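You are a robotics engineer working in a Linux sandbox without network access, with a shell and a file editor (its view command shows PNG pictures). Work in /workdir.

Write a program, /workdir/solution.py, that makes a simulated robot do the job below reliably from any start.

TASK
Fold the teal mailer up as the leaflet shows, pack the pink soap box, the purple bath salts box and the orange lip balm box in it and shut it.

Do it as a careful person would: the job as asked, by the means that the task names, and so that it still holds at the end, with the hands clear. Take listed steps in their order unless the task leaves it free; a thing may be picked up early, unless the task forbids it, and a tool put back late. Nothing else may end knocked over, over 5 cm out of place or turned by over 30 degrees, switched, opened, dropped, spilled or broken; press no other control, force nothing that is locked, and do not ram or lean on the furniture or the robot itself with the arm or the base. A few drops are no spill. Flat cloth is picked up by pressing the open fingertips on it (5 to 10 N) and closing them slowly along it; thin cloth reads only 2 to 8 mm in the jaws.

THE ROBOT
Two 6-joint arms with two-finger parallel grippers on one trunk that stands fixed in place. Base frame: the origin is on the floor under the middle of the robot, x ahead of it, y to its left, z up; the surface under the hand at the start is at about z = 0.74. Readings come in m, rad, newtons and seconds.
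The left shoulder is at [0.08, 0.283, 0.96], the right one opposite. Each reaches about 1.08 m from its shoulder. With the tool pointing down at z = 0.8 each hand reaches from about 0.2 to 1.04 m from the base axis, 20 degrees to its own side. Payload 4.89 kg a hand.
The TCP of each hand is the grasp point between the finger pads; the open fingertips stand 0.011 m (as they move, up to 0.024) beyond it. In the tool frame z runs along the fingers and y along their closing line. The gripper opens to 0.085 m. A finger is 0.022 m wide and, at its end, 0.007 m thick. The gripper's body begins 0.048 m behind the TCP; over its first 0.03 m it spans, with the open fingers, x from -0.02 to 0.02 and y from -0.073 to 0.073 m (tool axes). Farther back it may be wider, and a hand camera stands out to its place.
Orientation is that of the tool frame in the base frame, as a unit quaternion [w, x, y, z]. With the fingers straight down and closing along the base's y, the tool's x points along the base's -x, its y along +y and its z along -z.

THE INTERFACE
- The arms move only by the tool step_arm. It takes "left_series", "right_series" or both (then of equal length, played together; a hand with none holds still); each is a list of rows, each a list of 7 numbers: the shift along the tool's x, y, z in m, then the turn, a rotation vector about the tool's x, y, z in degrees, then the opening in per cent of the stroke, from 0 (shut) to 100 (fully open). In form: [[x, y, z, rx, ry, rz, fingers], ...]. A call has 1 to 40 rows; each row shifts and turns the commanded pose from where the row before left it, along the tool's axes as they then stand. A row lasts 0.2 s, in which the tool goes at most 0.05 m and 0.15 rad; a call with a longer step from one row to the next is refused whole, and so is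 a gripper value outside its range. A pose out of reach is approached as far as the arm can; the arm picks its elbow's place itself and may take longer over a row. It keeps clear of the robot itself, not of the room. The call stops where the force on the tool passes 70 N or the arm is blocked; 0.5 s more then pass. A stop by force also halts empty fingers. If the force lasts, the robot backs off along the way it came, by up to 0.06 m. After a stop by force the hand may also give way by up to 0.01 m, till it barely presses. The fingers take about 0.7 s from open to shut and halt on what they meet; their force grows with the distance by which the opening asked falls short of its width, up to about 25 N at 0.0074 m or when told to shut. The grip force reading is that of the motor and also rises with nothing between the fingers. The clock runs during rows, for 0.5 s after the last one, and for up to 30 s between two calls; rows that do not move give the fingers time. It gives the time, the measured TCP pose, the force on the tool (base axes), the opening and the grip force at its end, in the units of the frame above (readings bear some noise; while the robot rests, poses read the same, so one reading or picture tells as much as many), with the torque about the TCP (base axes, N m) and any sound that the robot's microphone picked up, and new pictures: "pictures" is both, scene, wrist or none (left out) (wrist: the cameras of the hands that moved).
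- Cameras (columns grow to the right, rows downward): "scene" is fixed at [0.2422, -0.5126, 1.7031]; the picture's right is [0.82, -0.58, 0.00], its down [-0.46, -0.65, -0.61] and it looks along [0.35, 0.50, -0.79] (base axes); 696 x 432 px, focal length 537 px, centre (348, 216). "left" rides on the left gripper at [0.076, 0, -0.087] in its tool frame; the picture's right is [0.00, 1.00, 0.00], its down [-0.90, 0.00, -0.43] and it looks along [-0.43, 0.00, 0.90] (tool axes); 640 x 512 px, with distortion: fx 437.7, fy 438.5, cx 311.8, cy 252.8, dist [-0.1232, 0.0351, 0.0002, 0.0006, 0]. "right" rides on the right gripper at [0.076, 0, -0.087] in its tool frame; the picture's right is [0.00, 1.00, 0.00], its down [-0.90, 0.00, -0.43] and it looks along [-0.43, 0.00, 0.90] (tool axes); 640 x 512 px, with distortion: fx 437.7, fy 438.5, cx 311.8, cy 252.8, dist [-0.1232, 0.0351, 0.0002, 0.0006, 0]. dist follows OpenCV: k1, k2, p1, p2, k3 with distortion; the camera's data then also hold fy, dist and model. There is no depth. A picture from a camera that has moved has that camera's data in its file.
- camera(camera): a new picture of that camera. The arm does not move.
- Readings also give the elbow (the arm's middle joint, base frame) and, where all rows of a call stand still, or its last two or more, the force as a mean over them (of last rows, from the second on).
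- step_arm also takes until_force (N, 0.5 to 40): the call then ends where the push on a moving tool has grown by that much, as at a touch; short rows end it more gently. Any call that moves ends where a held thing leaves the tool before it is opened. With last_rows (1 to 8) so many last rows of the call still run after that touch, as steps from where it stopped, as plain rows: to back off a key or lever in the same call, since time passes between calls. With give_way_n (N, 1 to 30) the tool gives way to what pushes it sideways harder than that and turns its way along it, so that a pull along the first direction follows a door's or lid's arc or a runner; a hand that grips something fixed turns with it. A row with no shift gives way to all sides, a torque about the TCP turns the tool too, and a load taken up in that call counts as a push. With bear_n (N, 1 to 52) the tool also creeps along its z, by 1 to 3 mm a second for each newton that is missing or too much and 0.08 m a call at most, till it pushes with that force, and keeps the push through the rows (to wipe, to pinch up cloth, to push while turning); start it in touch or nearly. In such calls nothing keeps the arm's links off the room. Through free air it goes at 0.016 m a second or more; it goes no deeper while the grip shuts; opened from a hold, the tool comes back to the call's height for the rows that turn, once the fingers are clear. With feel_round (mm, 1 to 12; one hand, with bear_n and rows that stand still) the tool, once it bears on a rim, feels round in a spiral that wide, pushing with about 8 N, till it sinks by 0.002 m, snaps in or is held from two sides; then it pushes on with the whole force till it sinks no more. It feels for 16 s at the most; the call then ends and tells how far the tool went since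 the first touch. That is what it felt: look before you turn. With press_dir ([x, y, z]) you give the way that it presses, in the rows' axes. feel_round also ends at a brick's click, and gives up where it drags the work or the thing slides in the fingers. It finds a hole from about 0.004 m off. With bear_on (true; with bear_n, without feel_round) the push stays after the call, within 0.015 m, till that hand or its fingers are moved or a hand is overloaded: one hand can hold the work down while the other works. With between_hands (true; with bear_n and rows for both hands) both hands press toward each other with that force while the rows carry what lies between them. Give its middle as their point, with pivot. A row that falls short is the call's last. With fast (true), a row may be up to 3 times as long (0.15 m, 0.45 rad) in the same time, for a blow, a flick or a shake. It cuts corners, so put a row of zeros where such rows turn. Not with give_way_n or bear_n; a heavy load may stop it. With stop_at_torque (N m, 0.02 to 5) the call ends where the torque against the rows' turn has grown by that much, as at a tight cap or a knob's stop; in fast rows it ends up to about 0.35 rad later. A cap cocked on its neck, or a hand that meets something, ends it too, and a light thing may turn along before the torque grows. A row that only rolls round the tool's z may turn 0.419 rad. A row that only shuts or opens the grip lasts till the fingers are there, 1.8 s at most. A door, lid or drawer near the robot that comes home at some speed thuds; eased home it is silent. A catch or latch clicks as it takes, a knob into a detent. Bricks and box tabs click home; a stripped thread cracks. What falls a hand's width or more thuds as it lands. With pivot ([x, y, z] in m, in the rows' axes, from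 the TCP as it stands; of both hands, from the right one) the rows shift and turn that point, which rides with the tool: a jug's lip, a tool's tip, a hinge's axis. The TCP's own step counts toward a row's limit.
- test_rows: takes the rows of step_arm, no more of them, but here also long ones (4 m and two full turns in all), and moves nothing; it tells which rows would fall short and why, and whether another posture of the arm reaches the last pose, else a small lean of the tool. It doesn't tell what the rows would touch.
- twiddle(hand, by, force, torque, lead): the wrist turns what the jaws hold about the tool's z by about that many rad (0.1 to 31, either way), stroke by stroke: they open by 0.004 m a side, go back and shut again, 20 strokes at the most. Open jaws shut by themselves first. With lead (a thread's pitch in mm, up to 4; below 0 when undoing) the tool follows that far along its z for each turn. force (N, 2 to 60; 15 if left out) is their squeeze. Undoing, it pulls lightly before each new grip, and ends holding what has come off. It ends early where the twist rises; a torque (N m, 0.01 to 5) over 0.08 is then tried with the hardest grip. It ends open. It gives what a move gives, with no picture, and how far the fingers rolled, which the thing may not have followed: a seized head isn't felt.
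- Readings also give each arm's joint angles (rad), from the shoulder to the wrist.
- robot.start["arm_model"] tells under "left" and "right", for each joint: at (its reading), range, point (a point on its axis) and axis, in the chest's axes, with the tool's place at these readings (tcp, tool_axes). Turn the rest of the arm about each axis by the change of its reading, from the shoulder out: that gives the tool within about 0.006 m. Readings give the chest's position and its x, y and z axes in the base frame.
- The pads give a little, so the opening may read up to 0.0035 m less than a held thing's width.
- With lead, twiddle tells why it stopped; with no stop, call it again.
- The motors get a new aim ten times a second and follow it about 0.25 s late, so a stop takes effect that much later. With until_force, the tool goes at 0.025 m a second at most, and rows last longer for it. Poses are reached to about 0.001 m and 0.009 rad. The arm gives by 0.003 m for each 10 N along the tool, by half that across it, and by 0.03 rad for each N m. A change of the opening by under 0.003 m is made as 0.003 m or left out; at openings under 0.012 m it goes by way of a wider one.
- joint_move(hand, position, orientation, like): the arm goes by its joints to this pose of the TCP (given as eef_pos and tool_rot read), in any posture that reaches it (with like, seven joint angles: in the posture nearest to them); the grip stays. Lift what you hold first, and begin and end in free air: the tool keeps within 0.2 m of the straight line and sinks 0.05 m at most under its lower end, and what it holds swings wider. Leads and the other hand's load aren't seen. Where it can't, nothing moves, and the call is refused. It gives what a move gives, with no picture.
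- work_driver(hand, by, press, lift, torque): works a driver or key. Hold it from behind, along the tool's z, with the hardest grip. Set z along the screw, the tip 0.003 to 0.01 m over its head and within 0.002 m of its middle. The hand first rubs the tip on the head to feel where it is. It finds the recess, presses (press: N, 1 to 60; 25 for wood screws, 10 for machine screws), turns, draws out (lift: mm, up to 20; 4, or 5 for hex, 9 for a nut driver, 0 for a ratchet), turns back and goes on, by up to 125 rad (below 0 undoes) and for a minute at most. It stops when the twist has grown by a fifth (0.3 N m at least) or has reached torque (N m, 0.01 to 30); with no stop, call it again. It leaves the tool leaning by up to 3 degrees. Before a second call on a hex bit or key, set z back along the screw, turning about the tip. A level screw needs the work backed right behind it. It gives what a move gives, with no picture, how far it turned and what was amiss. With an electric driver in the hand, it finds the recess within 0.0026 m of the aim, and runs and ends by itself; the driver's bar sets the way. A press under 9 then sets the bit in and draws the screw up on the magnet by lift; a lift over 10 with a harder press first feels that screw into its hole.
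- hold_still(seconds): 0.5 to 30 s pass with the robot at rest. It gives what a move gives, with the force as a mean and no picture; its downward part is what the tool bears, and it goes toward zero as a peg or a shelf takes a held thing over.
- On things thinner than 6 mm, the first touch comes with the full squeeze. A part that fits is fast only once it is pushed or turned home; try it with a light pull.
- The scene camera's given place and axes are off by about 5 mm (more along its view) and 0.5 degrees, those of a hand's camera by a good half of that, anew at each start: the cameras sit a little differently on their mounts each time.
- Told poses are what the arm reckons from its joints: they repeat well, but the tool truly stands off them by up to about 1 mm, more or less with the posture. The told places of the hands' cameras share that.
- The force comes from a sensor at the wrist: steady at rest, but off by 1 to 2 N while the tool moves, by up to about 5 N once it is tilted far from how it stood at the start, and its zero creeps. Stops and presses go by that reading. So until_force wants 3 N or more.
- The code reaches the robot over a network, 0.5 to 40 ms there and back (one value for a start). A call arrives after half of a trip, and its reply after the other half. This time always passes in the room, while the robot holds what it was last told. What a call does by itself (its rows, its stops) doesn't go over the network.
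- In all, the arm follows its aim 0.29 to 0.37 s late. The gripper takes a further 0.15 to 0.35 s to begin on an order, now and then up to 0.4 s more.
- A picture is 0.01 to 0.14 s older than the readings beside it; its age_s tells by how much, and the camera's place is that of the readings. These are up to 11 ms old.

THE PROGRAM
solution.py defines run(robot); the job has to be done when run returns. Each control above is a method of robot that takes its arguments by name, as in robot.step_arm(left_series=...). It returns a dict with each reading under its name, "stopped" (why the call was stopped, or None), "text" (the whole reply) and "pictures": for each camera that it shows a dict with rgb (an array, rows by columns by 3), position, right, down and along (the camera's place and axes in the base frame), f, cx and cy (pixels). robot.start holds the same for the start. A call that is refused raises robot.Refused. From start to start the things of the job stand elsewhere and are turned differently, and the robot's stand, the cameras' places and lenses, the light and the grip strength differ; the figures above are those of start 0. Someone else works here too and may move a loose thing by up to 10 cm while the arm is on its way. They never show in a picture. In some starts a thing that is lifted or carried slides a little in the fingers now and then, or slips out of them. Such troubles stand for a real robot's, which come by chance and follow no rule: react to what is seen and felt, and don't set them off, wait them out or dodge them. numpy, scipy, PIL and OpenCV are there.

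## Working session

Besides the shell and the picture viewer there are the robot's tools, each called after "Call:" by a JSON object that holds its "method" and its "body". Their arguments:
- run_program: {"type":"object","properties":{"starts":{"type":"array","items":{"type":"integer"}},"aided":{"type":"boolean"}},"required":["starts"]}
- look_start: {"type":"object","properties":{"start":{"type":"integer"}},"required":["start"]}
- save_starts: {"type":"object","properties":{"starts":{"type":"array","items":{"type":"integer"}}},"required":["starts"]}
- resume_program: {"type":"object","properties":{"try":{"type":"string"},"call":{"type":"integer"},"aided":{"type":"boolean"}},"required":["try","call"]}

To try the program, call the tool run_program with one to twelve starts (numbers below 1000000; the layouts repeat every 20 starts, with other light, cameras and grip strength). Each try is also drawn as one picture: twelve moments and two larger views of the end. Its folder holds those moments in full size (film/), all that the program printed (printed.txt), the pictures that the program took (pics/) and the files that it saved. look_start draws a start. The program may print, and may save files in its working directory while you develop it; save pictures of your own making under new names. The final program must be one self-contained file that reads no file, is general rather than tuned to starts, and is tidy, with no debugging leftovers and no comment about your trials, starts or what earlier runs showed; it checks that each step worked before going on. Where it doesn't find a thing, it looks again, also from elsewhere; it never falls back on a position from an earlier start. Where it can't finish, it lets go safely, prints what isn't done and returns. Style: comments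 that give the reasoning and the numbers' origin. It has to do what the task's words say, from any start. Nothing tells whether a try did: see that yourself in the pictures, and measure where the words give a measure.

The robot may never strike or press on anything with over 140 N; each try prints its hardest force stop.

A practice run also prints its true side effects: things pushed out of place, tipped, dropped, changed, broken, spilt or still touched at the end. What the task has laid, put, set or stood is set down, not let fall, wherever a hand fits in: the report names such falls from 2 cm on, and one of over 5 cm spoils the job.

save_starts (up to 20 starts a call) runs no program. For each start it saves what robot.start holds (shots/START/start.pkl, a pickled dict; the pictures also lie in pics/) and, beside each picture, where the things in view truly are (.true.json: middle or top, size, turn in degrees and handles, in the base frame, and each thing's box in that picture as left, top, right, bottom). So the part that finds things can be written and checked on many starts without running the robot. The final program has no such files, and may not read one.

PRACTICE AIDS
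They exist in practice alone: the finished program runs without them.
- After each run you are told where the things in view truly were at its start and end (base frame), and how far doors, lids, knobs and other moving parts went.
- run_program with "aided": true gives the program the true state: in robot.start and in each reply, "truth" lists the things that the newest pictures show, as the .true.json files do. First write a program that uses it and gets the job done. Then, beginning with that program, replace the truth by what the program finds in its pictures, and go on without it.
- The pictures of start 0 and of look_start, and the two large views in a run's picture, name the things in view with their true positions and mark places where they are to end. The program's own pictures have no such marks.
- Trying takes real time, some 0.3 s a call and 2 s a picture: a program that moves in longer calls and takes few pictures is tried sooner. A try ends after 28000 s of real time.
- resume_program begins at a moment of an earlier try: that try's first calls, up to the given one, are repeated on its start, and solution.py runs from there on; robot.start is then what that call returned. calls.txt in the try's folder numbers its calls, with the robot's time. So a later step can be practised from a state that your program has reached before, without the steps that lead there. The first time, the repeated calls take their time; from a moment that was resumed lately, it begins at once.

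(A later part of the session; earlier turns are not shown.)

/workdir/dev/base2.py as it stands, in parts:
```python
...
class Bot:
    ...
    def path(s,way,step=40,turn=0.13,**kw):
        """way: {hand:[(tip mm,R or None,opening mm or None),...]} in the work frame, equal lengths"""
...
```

```bash
cd /workdir; cat dev/st.py dev/st2.py
```

```text
def near(a,b,per=180): return b+(a-b+per/2)%per-per/2
def shift_box(b,h,name,xy,yaw=None):
    t=b.T[name]; b.setframe([0,0],0); c=np.array(t['centre'])*1000; W=t['size'][1]*1000
    cam=near(t['yaw'],180); cam2=cam if yaw is None else near(yaw,cam)
    b.go(h,[c[0],c[1],80],tool(cam),W+24); b.path({h:[([c[0],c[1],20],),([c[0],c[1],9],)]},step=20)
    b.grip(h,W-3); b.say('grip',h); log(b.last[h+'_grasp_force'])
    z=b.tip(h,True)[2]
    b.path({h:[([c[0],c[1],60],),([xy[0],xy[1],60],tool(cam2)),([xy[0],xy[1],z+10],)]}); b.go(h,[xy[0],xy[1],z+0.5],step=4); b.say('set',h)
    b.grip(h,W+16); b.by(h,[0,0,80]); log(b.T[name])
def drag(b,h,xy,yaw):
    for k in range(5):
        b.mailer(); p=b.loc(np.array([xy[0],xy[1],0.74])); dy=near(yaw-b.yaw,0,360)
        if np.hypot(*p[:2])<5 and abs(dy)<3: break
        b.go(h,[0,0,50],tool(-90),85); b.path({h:[([0,0,20],),([0,0,12],),([0,0,5],)]})
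        b.bear(h,12); p[2]=b.tip(h)[2]-6
        b.by(h,[0,0,-6]); b.go(h,p*[1.1,1.1,1],tool(-90+dy*1.1),step=8,turn=0.05); b.say('dragged',h)
        b.by(h,[0,0,50])
def hold(b,h,p,R,F=35,w=85,z=3,brace=(0,0)):
    z+=7*np.hypot(*R[:2,2])
    b.path({h:[([p[0],p[1],z+30],R,w),([p[0],p[1],z+12],),([p[0],p[1],z+3],)]},step=30); b.bear(h,F); b.say('hold',h)
    for k in range(2):
        e=b.force(h)*[1,1,0]+[*brace,0]
        if np.linalg.norm(e)<2: break
        b.path({h:[(b.tip(h,True)+e/4,),(None,),(None,)]},bear_n=F,bear_on=True,press_dir=[float(x) for x in -R.T@Z]); b.say('null',h)
class Flap:
    """poses for the finger whose inner face carries a panel's free edge"""
    def __init__(s,hinge,out,r,cam):
        s.h=np.array([*hinge,1.5]); s.o=np.array([*out,0.]); s.r=r; s.cam=cam
    def dirn(s,a): return s.o*cosd(a)+Z*sind(a)
    def R(s,tilt): return tool(s.cam,tilt*s.o[0],tilt*s.o[1])
    def at(s,a,tilt,depth,w,shrink=0,shift=0):
        edge=s.h+(s.r-shrink)*s.dirn(a)+1.5*s.dirn(a-90)
        corner=edge-depth*s.dirn(max(a,90-tilt))
        return (corner+s.dirn(180-tilt)*w/2+shift,s.R(tilt),w)
    def seq(s,keys,da,shift=0):
        k=np.array(keys,float); A=np.linspace(k[0,0],k[-1,0],int(abs(k[-1,0]-k[0,0])/da)+2)[1:]; o=np.argsort(k[:,0])
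        return [s.at(a,*[np.interp(a,k[o,0],k[o,i]) for i in range(1,k.shape[1])],shift=shift) for a in A]
def engage(b,h,f,F=8):
    p,R,w=f.at(0,5,0,50,-4)
    b.path({h:[(p+Z*40,R,w),(p+Z*14,),(p+Z*7,),(p+Z*3,)]},step=30); b.bear(h,3,6); b.say('table',h)
    b.path({h:[(None,)]*8},bear_n=F,press_dir=[float(x) for x in -R.T@f.o]); b.say('edge',h)
    d=b.tip(h,True)-f.at(0,5,0,50)[0]; log('shift',d); return d
def front(b):
    b.mailer(); RH=tool(90,0,25); b.path({L:[([-22,-110,100],tool(-180),50)],R_:[([0,20,60],RH,85)]})
    hold(b,R_,(0,20),RH,brace=(0,-3))
    f=Flap((-22,-56.5),(0,-1),65,-180); d=engage(b,L,f)
    b.path({L:f.seq([(0,5,0,50),(14,5,0,50)],2,d)},bear_n=8,press_dir=[float(x) for x in -f.R(5).T@f.o]); b.say('lift')
    b.path({L:f.seq([(14,5,0,50),(30,22,4,50)],2,d)}); b.say('lift')
    b.path({L:f.seq([(30,22,4,50),(55,25,16,40),(90,30,16,26)],4,d)}); b.say('push')
    b.path({L:f.seq([(90,30,16,26),(135,40,16,24)],4,d)}); b.say('push')
    b.path({L:f.seq([(135,40,16,24),(66,20,16,40)],8,d)}); b.say('rel',L)
    b.by(L,[0,-20,50]); b.by(R_,[0,0,40]); b.say('done')
def back(b):
    b.mailer()
    b.path({L:[([-200,-50,120],tool(-180),50),([-200,150,120],)],R_:[([0,10,60],tool(-90,0,0),85)]})
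    hold(b,R_,(0,10),tool(-90,0,0),brace=(0,2)); b.go(L,[0,270,60])
    f=Flap((0,56.5),(0,1),233.5,-180); d=engage(b,L,f,6)
    for k in ([(0,5,0,50,0),(3,5,0,50,1)],[(3,5,0,50,1),(10,5,0,50,2)],[(10,5,0,50,2),(20,5,0,50,2.5)],[(20,5,0,50,2.5),(40,8,0,50,3)],[(40,8,0,50,3),(62,10,20,50,0)],[(62,10,20,50,0),(30,8,20,50,0)]):
        b.path({L:f.seq(k,0.6 if k[0][0]<10 else 2,d)}); b.say('lift',L)
    b.path({R_:[([0,10,90],),([180,0,90],tool(0,20,0))]}); hold(b,R_,(180,0),tool(0,20,0)); b.mailer()
    for k in ([(30,8,20,50),(90,10,22,50)],[(90,10,22,50),(120,10,22,50)],[(120,10,22,50),(135,10,22,50)],[(135,10,22,50),(140,10,22,50)],[(140,10,22,50),(66,10,22,50)]):
        b.path({L:f.seq(k,2.5)}); b.say('push')
    b.by(L,[0,0,60]); b.by(R_,[0,0,60]); b.say('done')
def run(robot):
    b=Bot(robot)
    shift_box(b,R_,'purple bath salts box',(640,-80),0)
    b.go(L,[500,450,200]); drag(b,R_,(0.44,0.15),-90); front(b); back(b)
def ear_tip(su,sv,wall,a,rho=36,r=28,off=10):
    up=np.array([0,sv*cosd(wall),sind(wall)]); inn=np.array([0,-sv*sind(wall),cosd(wall)]); U=np.array([su,0,0.])
    return np.array([su*90,sv*56.5,1.5])+r*up+rho*(U*cosd(a)+inn*sind(a))+off*(U*sind(a)-inn*cosd(a))
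def ear_way(su,sv,wall,top=150):
    way=[]; K=[-15,30,60,100,142]
    for a in list(np.linspace(-15 if sv>0 else -28,top,13))+[110,70]:
        if sv>0: cam,du,dv=[np.interp(a,K,k) for k in([90,75,60,40,30],[44,44,40,32,20],[0,-9,-20,-28,-28])]
        else: cam,du,dv=90,np.interp(a,[0,60],[8,15]),0
        way.append((a,(ear_tip(su,sv,wall,a,np.interp(a,[0,60],[42,37]),30,np.interp(a,[0,60],[13,10])),tool(-90+su*cam,su*du,dv),0)))
    return way
def D2(a): return np.array([cosd(a),sind(a)])
def side_pose(su,q,tilt,w): return (np.array([su*q[0],0,q[1]]),tool(-90,su*tilt,0),w)
def raise_way(su):
    way=[]
    for a in np.linspace(12,92,28):
        tilt=25; depth=np.interp(a,[12,25,92],[24,27,22])
        q=np.array([93.3,1.5])+131*D2(a)+1.5*D2(a-90)-depth*D2(max(a,90-tilt))+np.interp(a,[50,70],[11,7])*D2(-tilt)
        way.append((a,side_pose(su,q,tilt,0)))
    return way
def roll_way(su,end=172):
    way=[]
    for f in np.linspace(0,end,36):
        hinge=np.array([93.3,1.5])+65*D2(91)+6.9*D2(91+min(f,90))
        rho=np.interp(f,[0,60,end],[42,42,44]); c=hinge+rho*D2(91+f)+1.5*D2(1+f)
        tilt=np.interp(f,[0,60,100,150],[25,25,22,0])
        # inner edge of the inner fingertip; its outer edge lies 5 mm further in and touches first until the panel is square to the tool
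        tipin=c+np.interp(f,[70,110],[5,0])*D2(-tilt)
        w=np.interp(f,[0,15],[0,1])*max(0,(96.5-tipin[0])/cosd(tilt))+np.interp(f,[0,15,60,90],[0,8,8,0])
        way.append((f,side_pose(su,tipin+w/2*D2(-tilt),tilt,w)))
    return way
def hold(b,h,p,R,F=35,w=85,z=3,brace=(0,0)):
    z+=w/2*abs(R[2,1])+11*abs(R[2,0])
    b.path({h:[([p[0],p[1],z+30],R,w),([p[0],p[1],z+12],),([p[0],p[1],z+3],)]},step=30); b.bear(h,F)
    b.off=np.zeros(3)
    for k in range(2):
        e=b.force(h)*[1,1,0]+[*brace,0]
        if np.linalg.norm(e)<2.5: break
        b.path({h:[(b.tip(h,True)+e/4,),(None,),(None,)]},bear_n=F,bear_on=True,press_dir=[float(x) for x in -R.T@Z]); b.off+=e/4
    b.say('hold',h)
def unhold(b,h,up=60):
    p=b.tip(h,True)-b.off; ax=-b.M.T@b.cmd[h][1][:,2]
    b.path({h:[(p+Z*14,),(p+Z*20,),(p+Z*20+ax*up,)]},step=20); b.cmd[h]=(b.pose(h)[0],b.cmd[h][1])
def scoop(b,h,f,legs):
    R=f.R(0); pd=[float(x) for x in -R.T@f.o]
    at=lambda a:f.h+f.r*f.dirn(a)+1.5*f.dirn(a+90)-3*Z+5*f.o
    p=at(0)+4*f.o
    b.path({h:[(p+Z*40,R,0),(p+Z*14,),(p+Z*7,),(p+Z*3,)]},step=30); b.bear(h,3,6)
    b.path({h:[(None,)]*(8 if legs[0][1]>10 else 14)},bear_n=legs[0][1]+1,press_dir=pd); b.say('edge',h)
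    a0=0
    for a1,F in legs:
        d=(b.tip(h,True)-at(a0))*[1,1,0]; log('shift',d)
        b.path({h:[(at(a)+d,) for a in np.linspace(a0,a1,int((a1-a0)/3)+1)[1:]]},bear_n=F,press_dir=pd); b.say('lift',h); a0=a1
    b.path({h:[(at(a)+d+f.o*(a0-a)*0.2,) for a in np.linspace(a0,5,9)[1:]]}); b.say('rel',h)
def dwell(b,t): b.last=b.r.hold_still(seconds=t); b.n+=1; b.note(b.last)
def front(b):
    b.mailer(); RH=tool(90,0,25); b.path({L:[([-22,-125,100],tool(-180),0)],R_:[([0,20,60],RH,85)]})
    hold(b,R_,(0,20),RH,brace=(0,-3))
    f=Flap((-22,-56.5),(0,-1),65,-180); scoop(b,L,f,[(42,12)])
    b.path({L:[f.at(8,30,5,30,-8),f.at(8,30,5,30)]+f.seq([(8,30,5,30),(20,30,13,30),(55,30,16,30),(90,30,16,26)],4)}); b.say('push')
    b.path({L:f.seq([(90,30,16,26),(142,42,16,24)],4)}); dwell(b,4); b.say('push')
    b.path({L:f.seq([(142,42,16,24),(66,20,16,40)],8)}); b.say('rel',L)
    b.by(L,[0,-20,50]); unhold(b,R_); b.say('done')
def back(b):
    b.mailer(); RH=tool(-90,0,-20)
    b.path({L:[([-200,-50,120],tool(-180),0),([-200,150,120],)],R_:[([0,20,120],),([0,160,120],RH,85)]})
    hold(b,R_,(0,160),RH,brace=(0,3)); b.go(L,[0,300,60])
    f=Flap((0,231),(0,1),59,-180); scoop(b,L,f,[(42,12)])
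    t=15; unhold(b,R_,20); b.go(R_,[0,20,50],tool(-90)); hold(b,R_,(0,20),tool(-90)); b.mailer()
    e=np.array([174.5+59*cosd(t),59*sind(t)]); a=np.degrees(np.arctan2(e[1],e[0]))
    f=Flap((0,56.5),(0,1),np.hypot(*e),-180)
    b.path({L:[f.at(a,22,14,50,-8),f.at(a,22,14,50)]}); b.say('under',L)
    b.path({L:f.seq([(a,22,14,50,0),(15,22,20,50,1),(30,22,20,50,2),(65,15,22,50,2),],2.5)}); b.say('lift',L)
    b.path({L:f.seq([(65,15,22,50,2),(36,20,22,50,2)],4)}); b.say('lift',L)
    unhold(b,R_); b.path({R_:[([180,0,90],tool(0,20,0))]}); hold(b,R_,(180,0),tool(0,20,0)); b.mailer()
    b.path({L:f.seq([(36,20,22,50),(90,10,22,50),(150,0,22,50)],3)}); dwell(b,4); b.say('push')
    b.path({L:f.seq([(150,0,22,50),(72,10,22,50)],5)}); b.say('rel')
    b.by(L,[0,0,60]); unhold(b,R_); b.say('done')
def park(b,h):
    su=1 if h==R_ else -1
    b.go(h,[su*210,-40,200],tool(-90+90*su))
def ears(b,su,svs=(1,-1)):
    h,g=(R_,L) if su>0 else (L,R_); b.mailer()
    RH=tool(-90-90*su,-18*su,-2)
    if len(svs)>1: b.path({g:[([-su*70,-30,180],RH,24),([-su*50,-4,70],)]}); hold(b,g,(-38*su,0),RH,w=24); b.mailer()
    for sv in svs:
        W=[w for a,w in ear_way(su,sv,77,146)]; p,R,w=W[0]
        b.path({h:([([su*175,20,70],R,0),([su*170,p[1],45],)] if sv>0 else [([su*135,-60,100],R,0),(p+Z*50,)])+W[:13]},step=15); dwell(b,3); b.say('ear',h)
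        b.path({h:W[13:]+[(W[-1][0]+[su*45,-sv*10,60],)]}); b.say('ear',h)
def side(b,su,sc=True):
    h,g=(R_,L) if su>0 else (L,R_); b.mailer()
    if sc: b.go(h,[su*235,0,80],tool(-90),0); b.look(h); f=Flap((161.7*su,0),(su,0),67,-90); scoop(b,h,f,[(15,8),(35,12),(54,12)])
    W=[w for a,w in raise_way(su)]
    b.path({h:[([su*242,0,5],W[0][1],0),([su*235,0,5],),([su*230,0,5],),([su*225,0,5],)]}); b.say('under',h)
    for i in (0,5,10): b.path({h:W[i:i+5]}); b.say('raise',h)
    b.path({h:W[15:]}); b.say('raise',h)
    W=[w for a,w in roll_way(su)]
    for i in range(0,36,6):
        b.path({h:W[i:i+6]}); b.say('roll',h)
    b.go(h,[su*90,0,22],None,8); b.grip(h,0); b.look('scene'); b.say('pinch',h); log(b.last['text'][:0],b.last[h+'_grasp_force'])
    b.grip(h,30); b.say('open',h); b.by(h,[0,0,90]); b.say('up',h); b.look(h)

def slide(b,h,xy,yaw=-90,u=0):
    for k in range(4):
        b.mailer(); p=b.loc(np.array([xy[0],xy[1],0.74])); dy=near(yaw-b.yaw,0,360)
        if np.hypot(*p[:2])<8 and abs(dy)<4: break
        b.path({h:[([u,-15,110],tool(-90,0,-12),70),([u,-5,20],),([u,-5,12],),([u,-5,5],)]})
        b.bear(h,18); p[2]=b.tip(h)[2]
        b.go(h,p*[1.05,1.05,1]+[u,-5,0],rot(Z,dy)@tool(-90,0,-12),step=8,turn=0.05); b.say('slid',h)
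        b.by(h,[0,0,120])
```

```bash
cd /workdir; cat dev/st3.py dev/e.py dev/pack_old.py; cat dev/L
```

```text
def txt(b): log([l for l in b.last['text'].split('\n') if not l.startswith(('left','right','chest','time_s','truth','head'))])
def dr(x): return np.array([0,-sind(x),cosd(x)])
def lidframe(b):
    B=b.A['B']; return np.array([0,56.5+65*cosd(B),1.5+65*sind(B)]),B-90+b.A['lid']
def pinch_front(b,g):
    su=1 if g==R_ else -1; R=tool(-90+90*su,20*su,0); v=-56.5-45*cosd(b.A['F'])
    b.path({g:[([su*70,v-10,130],R,24),([su*47,v,80],),([su*35,v,46],)]},step=25); b.grip(g,0); b.say('pinch',g)
def unpinch(b,g):
    su=1 if g==R_ else -1
    b.grip(g,24); p=b.tip(g,True); b.path({g:[(p+[su*14,0,40],),([su*200,-70,170],)]})
def wing_pose(su,H,a,w,s=50,rho=41,lean=25):
    U=np.array([su,0,0.]); n=dr(a+90); out=U*sind(w)-n*cosd(w)
    p=H+U*82+s*dr(a)+rho*(U*cosd(w)+n*sind(w))+10.5*out
    az=np.array([su*sind(w),cosd(w)])*np.tan(np.radians(lean))
    return p,tool(-90+su*(180-max(w,15)),*np.degrees(np.arctan(az))),0
def wing(b,su,top):
    h=R_ if su>0 else L; H,a=lidframe(b); P=lambda w:wing_pose(su,H,a,w)
    p,R,_=P(-22)
    b.path({h:[([su*230,-20,150],tool(-90+su*120),0),([su*230,p[1]+10,140],R),(p,)]})
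    for w0,w1 in((-22,50),(50,100),(100,top)):
        b.path({h:[P(w) for w in np.linspace(w0,w1,9)[1:]]}); b.say('wing',h)
    dwell(b,3)
    b.path({h:[P(w) for w in np.linspace(top,65,7)[1:]]+[([su*200,-30,150],)]}); b.say('rel',h)
def flap(b,h,top=112):
    H,a=lidframe(b); t0=b.A['tuck']; K=H+109.5*dr(a); U=np.array([20 if h==R_ else -20,0,0]); R=tool(-90)
    E=K+59*dr(a+t0)+U
    b.path({h:[(U*8+[0,0,280],R,0),(E+Z*30,),(E+Z*4,)]}); b.say('above',h)
    def P(t):
        d=np.interp(t,[60,100],[59,52]); return K+U+d*dr(a+t)+1.5*abs(sind(a+t))*Z,tool(-90,0,-np.interp(t,[50,110],[0,25])),0
    b.go(h,E-Z*5,step=3); b.say('on',h)
    for t1,t2 in((t0+15,45),(45,80),(80,top)):
        b.path({h:[P(t) for t in np.linspace(t1,t2,7)]}); b.say('flap',h)
    b.path({h:[P(t) for t in np.linspace(top,55,5)[1:]]}); b.by(h,[0,0,40]); b.say('rel',h)
def straddle(H,a,t,delta,u,cam,d1=36,extra=0):
    K=H+109.5*dr(a)+[u,0,0]; phi=a-delta; P1=K+d1*dr(a+t)+1.5*dr(a+t-90)
    w=((P1-K)@dr(a+90)+1.5)/cosd(delta)
    return P1-(w-extra)/2*dr(phi+90),tool(cam,0,-phi),w+extra
def run(robot):
    b=Bot(robot); b.look('scene'); b.mailer(); b.say('start'); h=L
    H,a=lidframe(b); u=-10; cam=-180
    S=lambda a,t,d,**k:straddle(H,a,t,d,u,cam,**k)
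    p,R,w=S(a,50,0,d1=40,extra=10)
    b.path({h:[(p+Z*30,R,w),(p,)]+[S(a,t,0,d1=np.interp(t,[50,110],[40,36]),extra=np.interp(t,[100,112],[10,0])) for t in np.linspace(55,112,10)]}); b.say('straddle',h)
    unpinch(b,R_); b.say('free')
    for a0,a1 in((0,14),(14,24),(24,40),(40,56),(56,66)):
        b.path({h:[S(x,np.interp(x,[58,66],[112,106]),np.interp(x,[0,60],[0,30])) for x in np.linspace(a0,a1,6)[1:]]}); b.say('close',h)
    b.look('scene')
    def back(a,phi,w,s=82): return H+[u,0,0]+s*dr(a)+1.5*dr(a-90)+w/2*dr(phi+90),tool(cam,0,-phi),w
    b.path({h:[back(67,36,60),back(70,30,70)]}); b.say('open',h)
    for a0,a1 in((70,80),(80,88),(88,92)):
        b.path({h:[back(x,np.interp(x,[70,88],[30,15]),70) for x in np.linspace(a0,a1,6)[1:]]}); b.say('press',h)
    dwell(b,4); b.say('dwell',h); b.by(h,[0,0,40],step=8); b.say('up',h); dwell(b,10); b.look('scene'); b.say('end',h); log(b.A)
def pack(b,h,name,u,lean):
    t=b.T[name]; b.mailer(); c=b.loc(np.array([*t['centre'][:2],.74])); W=t['size'][1]*1000; H=t['size'][2]*1000
    cam=near(t['yaw']-b.yaw,-90); s=1 if h==R_ else -1; far=s*max(250,abs(c[0])); up=H-11
    b.path({h:[([far,-30,130],tool(-90),W+24),([far,c[1],110],),([c[0],c[1],60],tool(cam)),([c[0],c[1],28],),([c[0],c[1],up+(tipz(W)-tipz(W+24))*1000],)]},step=30)
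    b.grip(h,W-3); b.say('grip',h); up=b.tip(h)[2]
    R=tool(-90,lean,0); p=np.array([u+np.sign(lean)*W/2*(1-cosd(lean))+up*sind(lean),2,3+W/2*abs(sind(lean))+up*cosd(lean)])
    b.path({h:[([c[0],c[1],45],),([far,c[1],45],),([far,-5,45],tool(-90)),([s*160,-5,90],),([p[0]*0.8,-3,90],R),(p+Z*14,)]}); dwell(b,0.6); b.say('carry',h)
    b.go(h,p+Z*0.5,step=4); b.say('set',h)
    b.grip(h,W+(11 if lean else 4)); b.say('open',h)
    b.path({h:[(p-R[:,2]*25,),([0,-10,100],tool(-90)),([s*220,-40,120],)]}); b.look('scene'); log(b.loc(np.array(b.T[name]['centre'])),b.T[name]['yaw']-b.yaw)
def run(robot):
    b=Bot(robot); b.look('scene'); b.mailer()
    b.path({L:[([-120,-30,140],),([-250,-40,180],tool(-90))],R_:[([80,-20,140],),([250,-40,180],tool(-90))]}); b.look('scene')
    for n,c,y,S in(('pink soap box',[.66,.445,.75],78,[.07,.046,.02]),('purple bath salts box',[.64,-.08,.749],0,[.07,.046,.018]),('orange lip balm box',[.652,-.165,.749],-42,[.066,.03,.018])):
        b.T[n]=dict(centre=c,yaw=y,size=S)
    pack(b,R_,'purple bath salts box',48,-18); pack(b,R_,'orange lip balm box',-56,18); pack(b,L,'pink soap box',-8,0)
    b.go(R_,[0,-30,170],tool(-90),85); b.look(R_); b.say('end')
    for n in b.now:
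        if 'box' in n: log(n,b.loc(np.array(b.T[n]['centre'])),b.T[n]['yaw']-b.yaw)
#!/bin/bash
cat $(ls -d /workdir/runs/* | tail -1)/log.txt
```

```bash
cd /workdir; cat runs/049_start19/log.txt; cat runs/048_start19/log.txt; sed -n '/^def earhold/,$p' runs/035_start19/solution.py | head -60; echo -----; sed -n '/^def run/,$p' runs/043_start19/solution.py | tail -30; ls runs/049_start19 runs/049_start19/film; cat dev/chk.py; cat dev/geo.py
```

```text
[1] start: 545s L(-19.7 13.0 253.4) F(0.3 -0.7 -0.5) R(35.3 -56.3 45.8) F(1.8 -0.5 0.5) w2.7 | M(0 0 2) y0 F=90 B=89 tuck=55 Lt=94 Ro=90 Rt=86 Ri=93 LFe=90 RFe=90 Rw=82
[2] straddle: 550s L(-9.3 43.3 165.3) F(-0.3 -1.6 3.8) w35.7 | M(0 0 2) y0 tuck=109 Lw=83
[4] free: 553s L(-9.2 43.3 165.2) F(-0.3 -1.2 3.3) w35.7 R(200.3 -69.7 169.2) F(0.5 -0.6 0.1) w24.0 | M(2 4 1) y2 lid=2 tuck=107 Lo=90 Li=86
[5] close: 555s L(-9.2 18.6 155.7) F(1.7 -0.7 4.6) w36.0 | M(2 4 1) y2 B=91 lid=14
[6] close: 557s L(-9.6 4.9 146.9) F(-0.4 0.6 5.7) w36.0 | M(1 4 1) y2 lid=23
[7] close: 558s L(-9.7 -14.6 127.0) F(0.8 -1.9 5.3) w36.3 | M(1 4 1) y2 lid=40 Lw=88 Rw=88
[8] close: 560s L(-9.8 -25.7 103.3) F(0.6 -1.7 4.3) w39.9 | M(2 7 1) y0 lid=56 tuck=99
[9] close: 562s L(-9.8 -33.2 88.5) F(0.5 -2.6 3.2) w42.9 | M(2 10 1) y0 lid=66 tuck=89
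[11] open: 563s L(-9.5 -50.2 78.8) F(1.0 -1.0 3.5) w70.8 | M(2 10 1) y0 lid=70 tuck=62
[12] press: 565s L(-9.4 -57.1 71.4) F(0.3 -1.9 6.1) w74.4 | M(2 10 1) y0 lid=76 tuck=43
[13] press: 567s L(-9.4 -59.6 62.7) F(0.3 -2.4 4.5) w71.1 | M(2 15 1) y0 lid=86 tuck=20
[14] press: 568s L(-9.7 -59.4 59.9) F(-1.6 -2.1 10.7) w70.8 | M(2 16 1) y0 lid=88
[15] dwell: 573s L(-9.7 -59.4 59.9) F(-1.6 -2.5 10.8) w70.8 | M(2 16 1) y0 
left-the-tool 16 stopped in row 4 (left hand): the held t
[17] up: 575s L(-10.7 -58.4 95.5) F(0.9 -0.8 1.3) w70.5 | M(2 16 1) y0 lid=68 tuck=36
[19] end: 586s L(-10.7 -58.5 95.4) F(0.4 -0.9 0.9) w70.5 | M(2 16 1) y0 
{'F': 89.9, 'B': 91.2, 'lid': 67.7, 'tuck': 36.5, 'Lt': 93.6, 'Ro': 89.6, 'Rt': 86.4, 'Ri': 92.9, 'LFe': 89.5, 'RFe': 89.5, 'Rw': 88.6, 'Lw': 88.6, 'Lo': 89.6, 'Li': 85.8}
[1] start: 475s L(-219.5 -39.5 120.8) F(0.5 -0.2 -0.3) w50.4 R(0.7 -30.0 169.2) F(0.6 -0.5 -0.2) | M(0 0 1) y0 F=89 B=89 lid=-5 tuck=13 Lo=90 Lt=94 Rt=86 Ri=93 LFe=90
[4] pinch: 483s L(-34.8 -56.7 46.1) F(-0.2 -1.4 -0.4) w2.7 | M(-1 0 2) y0 Li=86 RFe=90
[6] wing: 492s R(117.2 38.5 118.3) F(2.8 1.0 0.1) | M(-1 -1 3) y0 t1 F=91 B=91 lid=4 Ro=90 Rw=30
[7] wing: 494s R(85.7 20.8 119.9) F(3.3 -0.0 0.2) | M(-2 -1 2) y0 t1 lid=-0 Rw=100
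[8] wing: 496s R(54.5 30.7 119.6) F(1.9 -0.9 0.7) | M(-2 0 2) y0 F=90 lid=-4 Rw=145
[10] rel: 504s R(199.4 -29.0 149.7) F(0.7 0.0 0.9) | M(-1 -1 2) y0 B=89
[14] pinch: 512s R(33.8 -56.1 46.1) F(0.5 -0.7 0.8) w2.7 | M(-1 0 2) y0 Rw=82
[16] wing: 519s L(-117.2 36.5 118.3) F(-3.6 1.5 -2.3) | M(-1 0 3) y0 t1 F=91 lid=8 Lw=30
[17] wing: 521s L(-86.5 19.3 119.5) F(-3.2 -0.5 -0.9) | M(0 0 3) y0 t1 lid=3 Lw=103
[18] wing: 523s L(-54.5 29.5 119.2) F(-1.8 -2.3 0.6) | M(0 1 2) y0 lid=-2 Lw=146
[20] rel: 530s L(-200.2 -30.8 150.0) F(-0.2 -0.9 -1.2) | M(-1 0 2) y0 
[21] wings: 530s L(-200.2 -30.8 150.0) F(-0.2 -0.9 -1.2) R(34.3 -56.1 46.0) F(0.6 -0.6 0.1) w2.7 | M(-1 0 2) y0 
[22] above: 535s L(-20.5 48.8 238.7) F(-0.2 -0.8 0.8) | M(0 0 2) y0 
[23] on: 536s L(-20.6 49.8 233.3) F(-1.2 -1.0 8.7) | M(-1 0 2) y0 tuck=17
[24] flap: 538s L(-20.4 20.0 224.2) F(-2.2 -2.2 8.8) | M(0 0 2) y0 lid=2 tuck=34 Lw=83
[25] flap: 540s L(-20.4 5.3 190.8) F(0.2 -1.9 4.3) | M(0 0 2) y0 lid=-1 tuck=79
[26] flap: 542s L(-20.8 11.2 161.0) F(1.0 -2.6 3.9) | M(0 1 2) y0 F=90 lid=-3 tuck=110
[28] rel: 545s L(-20.8 13.2 253.3) F(0.0 -0.7 -0.5) | M(0 0 2) y0 lid=-1 tuck=55
[29] end: 545s L(-20.8 13.2 253.3) F(0.0 -0.7 -0.5) R(34.5 -56.0 46.0) F(0.9 -0.6 0.8) w2.7 | M(0 0 2) y0 
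def earhold(b,g,su):
    u=su*97.5; R=tool(-90+90*su,0,-3)
    b.path({g:[([u*0.7,-10,130],R,56),([u,0,100],),([u,0,72],),([u,0,68],)]}); b.bear(g,14); b.say('on ears',g)
    z=b.tip(g)[2]
    W=[]
    for w in np.arange(52,19,-4): W+=[([u,0,z-12*((56-w)/36)**1.2],None,w),(None,)]
    b.path({g:W}); b.say('closing',g)
    b.bear(g,25); b.say('held',g)
def run(robot):
    b=Bot(robot); b.look('scene'); b.mailer(); b.off=np.zeros(3); su=1; h=R_; g=L
    W=[w for a,w in raise_way(su)]
    b.path({h:[([su*242,0,5],W[0][1],0),([su*235,0,5],),([su*230,0,8],),([su*225,0,12],),([su*220,0,17],)]+W[3:]}); b.say('raise',h)
    W=[w for a,w in roll_way(su)]
    b.path({h:W[:14]}); b.say('roll',h)
    b.path({h:W[14:22]}); b.say('roll',h)
    b.path({h:W[22:28]}); b.say('roll',h)
    unhold(b,g,100); b.look('scene'); b.say('free'); b.mailer(); earhold(b,g,-su); b.say('both')
    for i in range(28,36,4):
        b.path({h:W[i:i+4]}); b.say('roll',h)
    b.go(h,[su*90,0,22],None,8); b.grip(h,0); b.look('scene'); b.say('pinch',h); log(b.last[h+'_grasp_force'])
    b.by(h,[0,0,-6],step=2); b.say('down',h)
    b.grip(h,30); b.say('open',h); b.by(h,[0,0,90]); b.by(g,[0,0,50]); b.say('up'); b.look(h)
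-----
    b.path({h:[([su*242,0,5],W[0][1],0),([su*235,0,5],),([su*230,0,5],),([su*225,0,5],)]}); b.say('under',h)
    for i in (0,5,10): b.path({h:W[i:i+5]}); b.say('raise',h)
    b.path({h:W[15:]}); b.say('raise',h)
    W=[w for a,w in roll_way(su)]
    for i in range(0,36,6):
        b.path({h:W[i:i+6]}); b.say('roll',h)
    b.go(h,[su*90,0,22],None,8); b.grip(h,0); b.look('scene'); b.say('pinch',h); log(b.last['text'][:0],b.last[h+'_grasp_force'])
    b.grip(h,30); b.say('open',h); b.by(h,[0,0,90]); b.say('up',h); b.look(h)

def slide(b,h,xy,yaw=-90,u=0):
    for k in range(4):
        b.mailer(); p=b.loc(np.array([xy[0],xy[1],0.74])); dy=near(yaw-b.yaw,0,360)
        if np.hypot(*p[:2])<8 and abs(dy)<4: break
        b.path({h:[([u,-15,110],tool(-90,0,-12),70),([u,-5,20],),([u,-5,12],),([u,-5,5],)]})
        b.bear(h,18); p[2]=b.tip(h)[2]
        b.go(h,p*[1.05,1.05,1]+[u,-5,0],rot(Z,dy)@tool(-90,0,-12),step=8,turn=0.05); b.say('slid',h)
        b.by(h,[0,0,120])
def txt(b): log([l for l in b.last['text'].split('\n') if not l.startswith(('left','right','chest','time_s','truth','head'))])
def run(robot):
    b=Bot(robot); b.look('scene'); b.mailer(); su=-1; h,g=L,R_; b.say('start'); b.off=np.zeros(3)
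    b.go(h,[su*86,0,23],tool(-90),17); b.say('close')
    b.go(h,[su*88,0,23],tool(-90),13); b.say('close')
    b.go(h,[su*90,0,23],tool(-90),5); b.say('pinch')
    if 'click' not in b.last['text']:
        R=tool(-90,0,-32); b.grip(h,15); b.go(h,[su*89,10,24],R); b.say('lean'); b.grip(h,6); b.say('pinch')
        for k in range(4):
            b.bear(h,50,10); b.say('down',h)
            if 'click' in b.last['text']: break
        p=b.tip(h); b.go(h,p+Z*17); b.cmd[h]=(b.pose(h)[0],b.cmd[h][1])
    b.grip(h,30); b.say('open',h); b.by(h,[0,-20,70]); unhold(b,g); b.look('scene'); b.say('end')
runs/049_start19:
calls.txt
film
film.png
log.txt
pics
printed.txt
solution.py

runs/049_start19/film:
00_475s.png
01_504s.png
02_504s.png
03_535s.png
04_545s.png
05_545s.png
06_545s.png
07_545s.png
08_562s.png
09_586s.png
10_586s.png
11_586s.png
import sys; sys.path.insert(0,'/workdir/dev')
import os; os.chdir('/tmp')
exec(open('/workdir/dev/base2.py').read()); exec(open('/workdir/dev/st.py').read())
import model as m
def H(p,R,w): return (np.array(p,float)+R[:,2]*(24.2-tipz(w)*1000),R,w)
def gap(a,b):
    a=H(*a);b=H(*b); d=m.dist_boxes(m.grip_points(*a),*b); k=min(d,key=lambda k:d[k].min()); d2=m.dist_boxes(m.grip_points(*b),*a); k2=min(d2,key=lambda k:d2[k].min())
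    return round(float(min(d[k].min(),d2[k2].min())),1),k2,k
def clr(A,h,lim=8): return m.clearance(A,*H(*h),lim)
QS={'left':None,'right':None}
def ik(h,wp,O=(0.44,0.15)):
    p,R,w=wp; M=rot(Z,-90); Rb=M@R; tcp=np.array([*O,0.74])+M@np.array(p,float)/1000-Rb[:,2]*tipz(w)
    q,e=m.arm_ik(h,tcp,Rb,QS[h]); 
    if e<1e-3: QS[h]=q
    return q,e
def room(h,q):
    P=m.cap_pts(m.arm_caps(h,q)); return dict(ymax=round(max(p[1]+r for p,r in P),3),ymin=round(min(p[1]-r for p,r in P),3),zmin=round(min(p[2]-r for p,r in P)-.74,3))
def show(items,name='m'):
    ims=[np.vstack([m.render(A,[H(*h) for h in hs],view=v,size=330,scale=0.75) for v in ((-35,25),(0,0),(0,90))]) for A,hs in items]
    cv2.imwrite(f'/workdir/view/{name}.png',np.hstack(ims))
import numpy as np, cv2, pickle, json
def project(cam,P):
    P=np.asarray(P,float); d=P-np.asarray(cam['position'])
    z=d@np.asarray(cam['along']); x=d@np.asarray(cam['right'])/z; y=d@np.asarray(cam['down'])/z
    if 'dist' in cam and cam['dist'] is not None:
        k1,k2,p1,p2,k3=cam['dist']; r2=x*x+y*y; s=1+k1*r2+k2*r2**2+k3*r2**3
        x,y=x*s+2*p1*x*y+p2*(r2+2*x*x), y*s+p1*(r2+2*y*y)+2*p2*x*y
    return np.stack([cam['f']*x+cam['cx'],cam.get('fy',cam['f'])*y+cam['cy']],-1),z
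def ortho(cam,O,U,V,ur,vr,res):
    u=np.arange(ur[0],ur[1],res); v=np.arange(vr[1],vr[0],-res)
    P=np.asarray(O)+u[None,:,None]*np.asarray(U)+v[:,None,None]*np.asarray(V)
    px,z=project(cam,P)
    return cv2.remap(cam['rgb'],px[...,0].astype('f4'),px[...,1].astype('f4'),cv2.INTER_CUBIC)
```

```bash
cd /workdir; cat dev/model.py; python3 -c "
import json
d=json.load(open('shots/19/pics/000_scene.true.json')) if __import__('os').path.exists('shots/19/pics/000_scene.true.json') else None
print(d)
"; ls shots/19 shots/19/pics
```

```text
"""Offline geometry: mailer panels, gripper boxes, arm capsules (mm in the mailer frame unless said)."""
import numpy as np, cv2, pickle
from scipy.spatial.transform import Rotation as Rot
def rot(ax,deg): ax=np.asarray(ax,float); return Rot.from_rotvec(ax/np.linalg.norm(ax)*np.radians(deg)).as_matrix()
def rect(a,b,c,d): return [(a,c),(b,c),(b,d),(a,d)]
PAN={'base':(None,None,None,rect(-93,93,-56.5,56.5)),
 'F':('base',(0,-56.5),(-1,0,0),rect(-91,91,-121.5,-56.5)),'B':('base',(0,56.5),(1,0,0),rect(-91,91,56.5,121.5)),
 'lid':('B',(0,121.5),(1,0,0),rect(-83,83,121.5,231)),
 'tuck':('lid',(0,231),(1,0,0),[(-77.5,231),(77.5,231),(77.5,268),(71,283.5),(56,290),(-56,290),(-71,283.5),(-77.5,268)])}
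for n,s in(('L',-1),('R',1)):
    m=lambda P:[(s*a,b) for a,b in P]; ax=(0,-s,0)
    PAN[n+'o']=('base',(s*93,0),ax,m(rect(93,158.3,-58,58)))
    PAN[n+'t']=(n+'o',(s*158.3,0),ax,m(rect(158.3,165.3,-54,54)))
    PAN[n+'i']=(n+'t',(s*165.3,0),ax,m([(165.3,-54),(228.7,-51),(228.7,51),(165.3,54)]))
    ear=[(90,60),(139,60),(142.5,64),(142.5,103.7),(117,118),(90,119.5)]
    PAN[n+'Be']=('B',(s*90,0),ax,m(ear)); PAN[n+'Fe']=('F',(s*90,0),ax,m([(a,-b) for a,b in ear]))
    PAN[n+'w']=('lid',(s*82,0),ax,m([(82,124),(92,125.5),(102,130),(112,138),(124,151),(138,171),(138,204.6),(82,224.5)]))
def panel_frames(A):
    T={'base':(np.eye(3),np.zeros(3))}
    for n,(par,h,ax,_) in PAN.items():
        if par:
            R=rot(ax,A.get(n,0)); h=np.array([h[0],h[1],1.5]); Rp,tp=T[par]; T[n]=(Rp@R,Rp@(h-R@h)+tp)
    return T
PTS={}
for n,v in PAN.items():
    P=np.array(v[3],float); pts=[]
    for a,b in zip(P,np.roll(P,-1,0)):
        k=int(np.linalg.norm(b-a)/2.5)+1; pts+=[a+(b-a)*i/k for i in range(k)]
    for x in np.arange(P[:,0].min(),P[:,0].max(),5):
        for y in np.arange(P[:,1].min(),P[:,1].max(),5):
            if cv2.pointPolygonTest(P.astype('f4'),(float(x),float(y)),False)>0: pts.append(np.array([x,y]))
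    PTS[n]=np.c_[np.array(pts),np.full(len(pts),1.5)]
def tipz(w): return 11+np.sqrt(57.3**2-(w/2-5.4)**2)-43.7
def grip_boxes(w):
    """(name, centre, axes, half) in the tool frame with origin at the closed tip (24.2 mm past the TCP)."""
    B=[]; t=tipz(w)-24.2; I=np.eye(3)
    def seg(name,a,b,hx,r):
        a=np.array([0,*a]);b=np.array([0,*b]);d=(b-a)/np.linalg.norm(b-a)
        B.append((name,(a+b)/2,np.column_stack([[1,0,0],np.cross(d,[1,0,0]),d]),np.array([hx,r,np.linalg.norm(b-a)/2+r*0.6])))
    for s,nm in((1,'+'),(-1,'-')):
        y=w/2
        B.append(('pad'+nm,np.array([0,s*(y+3),t-18.7]),I,np.array([11,3,18.7])))
        B.append(('fol'+nm,np.array([0,s*(y+9),t-26]),I,np.array([7,4,20])))
        seg('fol2'+nm,(s*(y+8),t-43),(s*(y+26),t-50),9,6.5)
        ang=np.arcsin((y-5.4)/57.3); k=(np.radians(40.3)-ang)
        ky,kz=30.6+31.5*np.cos(k)+4.1*np.sin(k),-108+31.5*np.sin(k)-4.1*np.cos(k)
        seg('coup'+nm,(s*(y+26),t-50),(s*ky,kz),14,6.5)
        seg('drv'+nm,(s*30.6,-108),(s*ky,kz),8,7)
        seg('link'+nm,(s*(y+7.5),t-44),(s*12.7,-101.5),19.5,6)
    B.append(('palm',np.array([0,0,-95]),I,np.array([15,32,25])))
    for a in (0,30,60): B.append(('body',np.array([0,0,-200]),rot([0,0,1],a),np.array([38,10.2,82]))); B.append(('body',np.array([0,0,-200]),rot([0,0,1],a+90),np.array([38,10.2,82])))
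    B.append(('conn',np.array([-42,0,-122]),I,np.array([13,17,21])))
    B.append(('cam',np.array([83,0,-121]),rot([0,1,0],-25),np.array([13,17,13])))
    B.append(('camarm',np.array([55,0,-134]),rot([0,1,0],-25),np.array([22,6,4])))
    return B
def dist_boxes(P,p,R,w):
    Q=(P-p)@R; out={}
    for n,c,A,h in grip_boxes(w):
        q=np.abs((Q-c)@A)-h; d=np.linalg.norm(np.maximum(q,0),axis=1)+np.minimum(q.max(1),0)
        out[n]=np.minimum(out.get(n,1e9),d)
    return out
def grip_points(p,R,w):
    g=np.array([[a,b,c] for a in(-1,0,1) for b in(-1,0,1) for c in(-1,-.5,0,.5,1)])
    return np.vstack([(c+(g*h)@A.T)@R.T+p for n,c,A,h in grip_boxes(w)])
def clearance(A,p,R,w,lim=8):
    T=panel_frames(A); res=[]
    names=list(PAN); P=np.vstack([PTS[n]@T[n][0].T+T[n][1] for n in names]); idx=np.cumsum([0]+[len(PTS[n]) for n in names])
    for part,d in dist_boxes(P,p,R,w).items():
        for i,n in enumerate(names):
            m=d[idx[i]:idx[i+1]].min()-1.5
            if m<lim: res.append((round(float(m),1),part,n))
    z=grip_points(p,R,w)[:,2].min()
    if z<lim: res.append((round(float(z),1),'any','table'))
    return sorted(res)
def hands_gap(a,b):
    return min(d.min() for d in dist_boxes(grip_points(*a),*b).values())
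def render(A,hands,view=(-35,25),size=420,scale=1.0,centre=(0,20,80)):
    C=rot([1,0,0],view[1]-90)@rot([0,0,1],view[0]); im=np.full((size,size,3),235,'u1'); zb=np.full((size,size),-1e9)
    def face(P,col):
        Q=(np.asarray(P)-centre)@C.T; n=np.cross(Q[1]-Q[0],Q[2]-Q[0]); 
        if np.linalg.norm(n)<1e-9: return
        n/=np.linalg.norm(n); xy=np.c_[size/2+Q[:,0]*scale,size/2-Q[:,1]*scale]
        if abs(n[2])<0.02: cv2.polylines(im,[xy.round().astype('i4')],True,(0,0,0)); return
        m=np.zeros((size,size),'u1'); cv2.fillPoly(m,[xy.round().astype('i4')],1); cv2.polylines(m,[xy.round().astype('i4')],True,2)
        yy,xx=np.nonzero(m); z=Q[0,2]-(n[0]*((xx-size/2)/scale-Q[0,0])+n[1]*((size/2-yy)/scale-Q[0,1]))/n[2]; z=np.clip(z,Q[:,2].min(),Q[:,2].max())
        ok=z>zb[yy,xx]; yy,xx=yy[ok],xx[ok]; zb[yy,xx]=z[ok]; im[yy,xx]=(np.array(col)*(0.55+0.45*abs(n[2])))[None]*np.where(m[yy,xx]==2,0.4,1)[:,None]
    T=panel_frames(A)
    for n,v in PAN.items(): face(np.c_[np.array(v[3]),np.full(len(v[3]),1.5)]@T[n][0].T+T[n][1],(190,190,40))
    for (p,R,w),col in zip(hands,((90,90,230),(90,170,230))):
        for n,c,Ax,h in grip_boxes(w):
            for k in range(3):
                for s in(-1,1):
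                    q=np.zeros((4,3)); q[:,k]=s; q[:,(k+1)%3]=[-1,1,1,-1]; q[:,(k+2)%3]=[-1,-1,1,1]
                    face((c+(q*h)@Ax.T)@R.T+p,col)
    return im
# ---- arm (metres, base frame)
AM=pickle.load(open('/workdir/shots/0/start.pkl','rb'))['arm_model']
def arm_fk(h,q):
    m=AM[h]; R=np.eye(3); t=np.zeros(3); pts=[]; axs=[]
    for i in (0,1,3,4,5,6):
        p=np.array(m['point'][i]); ax=np.array(m['axis'][i]); ax/=np.linalg.norm(ax)
        pts.append(R@p+t); axs.append(R@ax)
        Ri=Rot.from_rotvec(ax*(q[i]-m['at'][i])).as_matrix(); t=R@(p-Ri@p)+t; R=R@Ri
    o=np.array([0,0,0.96]); return np.array(pts)+o,np.array(axs),R@np.array(m['tcp'])+t+o,R@np.array(m['tool_axes']).T
def arm_ik(h,p,R,q0=None):
    q=np.array(AM[h]['at'] if q0 is None else q0,float); J=[0,1,3,4,5,6]
    for it in range(100):
        pts,axs,tcp,Rt=arm_fk(h,q); e=np.r_[p-tcp,0.3*Rot.from_matrix(R@Rt.T).as_rotvec()]
        if np.linalg.norm(e)<1e-4: break
        Jm=np.r_[np.cross(axs,tcp-pts).T,0.3*axs.T]; dq=Jm.T@np.linalg.solve(Jm@Jm.T+1e-4*np.eye(6),e); q[J]+=dq*min(1,0.2/np.abs(dq).max())
    return q,np.linalg.norm(e)
def arm_caps(h,q):
    pts,axs,tcp,R=arm_fk(h,q); w2=pts[5]-R[:,2]*0.1
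    return [(pts[1],pts[2]+axs[2]*np.dot(pts[1]-pts[2],axs[2]),0.06),(pts[2],pts[3],0.045),(pts[3]-(pts[4]-pts[3])*0.25,pts[4],0.045),(pts[4]-(w2-pts[4])*0.25,w2,0.045),(w2-R[:,2]*0.02,tcp-R[:,2]*0.09,0.043)]
def cap_pts(caps): return [(a+(b-a)*t,r) for a,b,r in caps for t in np.linspace(0,1,7)]
def arms_gap(qa,qb):
    A=cap_pts(arm_caps('left',qa));B=cap_pts(arm_caps('right',qb))
    return min(np.linalg.norm(a-b)-r-s for a,r in A for b,s in B)
{'time_s': 0.0, 'things': [{'name': 'teal mailer', 'centre': [0.442, 0.231, 0.741], 'size': [0.186, 0.113, 0.003], 'yaw': -87.0, 'tilt': 0, 'foot_top_z': [0.74, 0.743], 'box': [258, 228, 337, 273]}, {'name': 'pink soap box', 'centre': [0.66, 0.445, 0.75], 'size': [0.07, 0.046, 0.02], 'yaw': 78.0, 'tilt': 0, 'foot_top_z': [0.74, 0.76], 'box': [236, 167, 265, 187]}, {'name': 'teal mailer inside', 'top': [0.446, 0.232, 0.743], 'size': [0.142, 0.086], 'yaw': -87.0}, {'name': 'purple bath salts box', 'centre': [0.641, 0.035, 0.749], 'size': [0.07, 0.046, 0.018], 'yaw': -85.0, 'tilt': 0, 'foot_top_z': [0.74, 0.758], 'box': [370, 193, 396, 210]}, {'name': 'orange lip balm box', 'centre': [0.652, -0.165, 0.749], 'size': [0.066, 0.03, 0.018], 'yaw': -42.0, 'tilt': 0, 'foot_top_z': [0.74, 0.758], 'box': [441, 199, 466, 219]}, {'name': 'teal mailer left lid wing', 'centre': [0.613, 0.347, 0.741], 'handles': [[0.622, 0.372, 0.741]], 'moves': 'turns', 'axis': [1.0, 0.06, 0.0], 'pivot': [0.612, 0.323, 0.741], 'now': 0.0, 'shut_open': [90.0, 0.0], 'box': [266, 184, 288, 209]}, {'name': 'teal mailer left back ear', 'centre': [0.523, 0.351, 0.741], 'handles': [[0.518, 0.37, 0.741]], 'moves': 'turns', 'axis': [1.0, 0.06, 0.0], 'pivot': [0.527, 0.326, 0.741], 'now': 0.0, 'shut_open': [90.0, 0.0], 'box': [253, 209, 277, 227]}, {'name': 'teal mailer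 right lid wing', 'centre': [0.625, 0.136, 0.741], 'handles': [[0.637, 0.112, 0.741]], 'moves': 'turns', 'axis': [-1.0, -0.06, 0.0], 'pivot': [0.622, 0.159, 0.741], 'now': 0.0, 'shut_open': [90.0, 0.0], 'box': [337, 189, 360, 216]}, {'name': 'teal mailer right inner wall', 'centre': [0.454, 0.034, 0.741], 'handles': [[0.455, 0.01, 0.741]], 'moves': 'turns', 'axis': [-1.0, -0.06, 0.0], 'pivot': [0.452, 0.066, 0.741], 'now': 0.0, 'shut_open': [90.0, 0.0], 'box': [359, 239, 388, 277]}, {'name': 'teal mailer right back ear', 'centre': [0.536, 0.121, 0.741], 'handles': [[0.534, 0.102, 0.741]], 'moves': 'turns', 'axis': [-1.0, -0.06, 0.0], 'pivot': [0.537, 0.147, 0.741], 'now': 0.0, 'shut_open': [90.0, 0.0], 'box': [336, 217, 357, 236]}, {'name': 'teal mailer right wall top', 'centre': [0.452, 0.07, 0.741], 'moves': 'turns', 'axis': [-1.0, -0.06, 0.0], 'pivot': [0.451, 0.073, 0.741], 'now': 0.0, 'shut_open': [90.0, 0.0], 'box': [357, 239, 364, 275]}, {'name': 'teal mailer left wall top', 'centre': [0.433, 0.393, 0.741], 'moves': 'turns', 'axis': [1.0, 0.06, 0.0], 'pivot': [0.433, 0.389, 0.741], 'now': 0.0, 'shut_open': [90.0, 0.0], 'box': [231, 226, 247, 260]}, {'name': 'teal mailer left inner wall', 'centre': [0.431, 0.428, 0.741], 'handles': [[0.43, 0.452, 0.741]], 'moves': 'turns', 'axis': [1.0, 0.06, 0.0], 'pivot': [0.433, 0.396, 0.741], 'now': 0.0, 'shut_open': [90.0, 0.0], 'box': [208, 224, 244, 259]}, {'name': 'teal mailer left outer wall', 'centre': [0.435, 0.357, 0.741], 'moves': 'turns', 'axis': [1.0, 0.06, 0.0], 'pivot': [0.437, 0.324, 0.741], 'now': -0.0, 'shut_open': [90.0, 0.0], 'box': [233, 225, 270, 264]}, {'name': 'teal mailer lid', 'centre': [0.619, 0.241, 0.741], 'moves': 'turns', 'axis': [0.06, -1.0, 0.0], 'pivot': [0.564, 0.238, 0.741], 'now': -0.0, 'shut_open':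 [90.0, 0.0], 'box': [280, 182, 343, 216]}, {'name': 'mailer leaflet', 'centre': [0.877, -0.288, 0.873], 'size': [0.42, 0.193, 0.265], 'yaw': -89.0, 'tilt': 0, 'foot_top_z': [0.74, 1.005], 'box': [425, 82, 600, 193]}]}
shots/19:
pics
start.pkl

shots/19/pics:
000_left.json
000_left.png
000_left.true.json
000_right.json
000_right.png
000_right.true.json
000_scene.json
000_scene.png
000_scene.true.json
```

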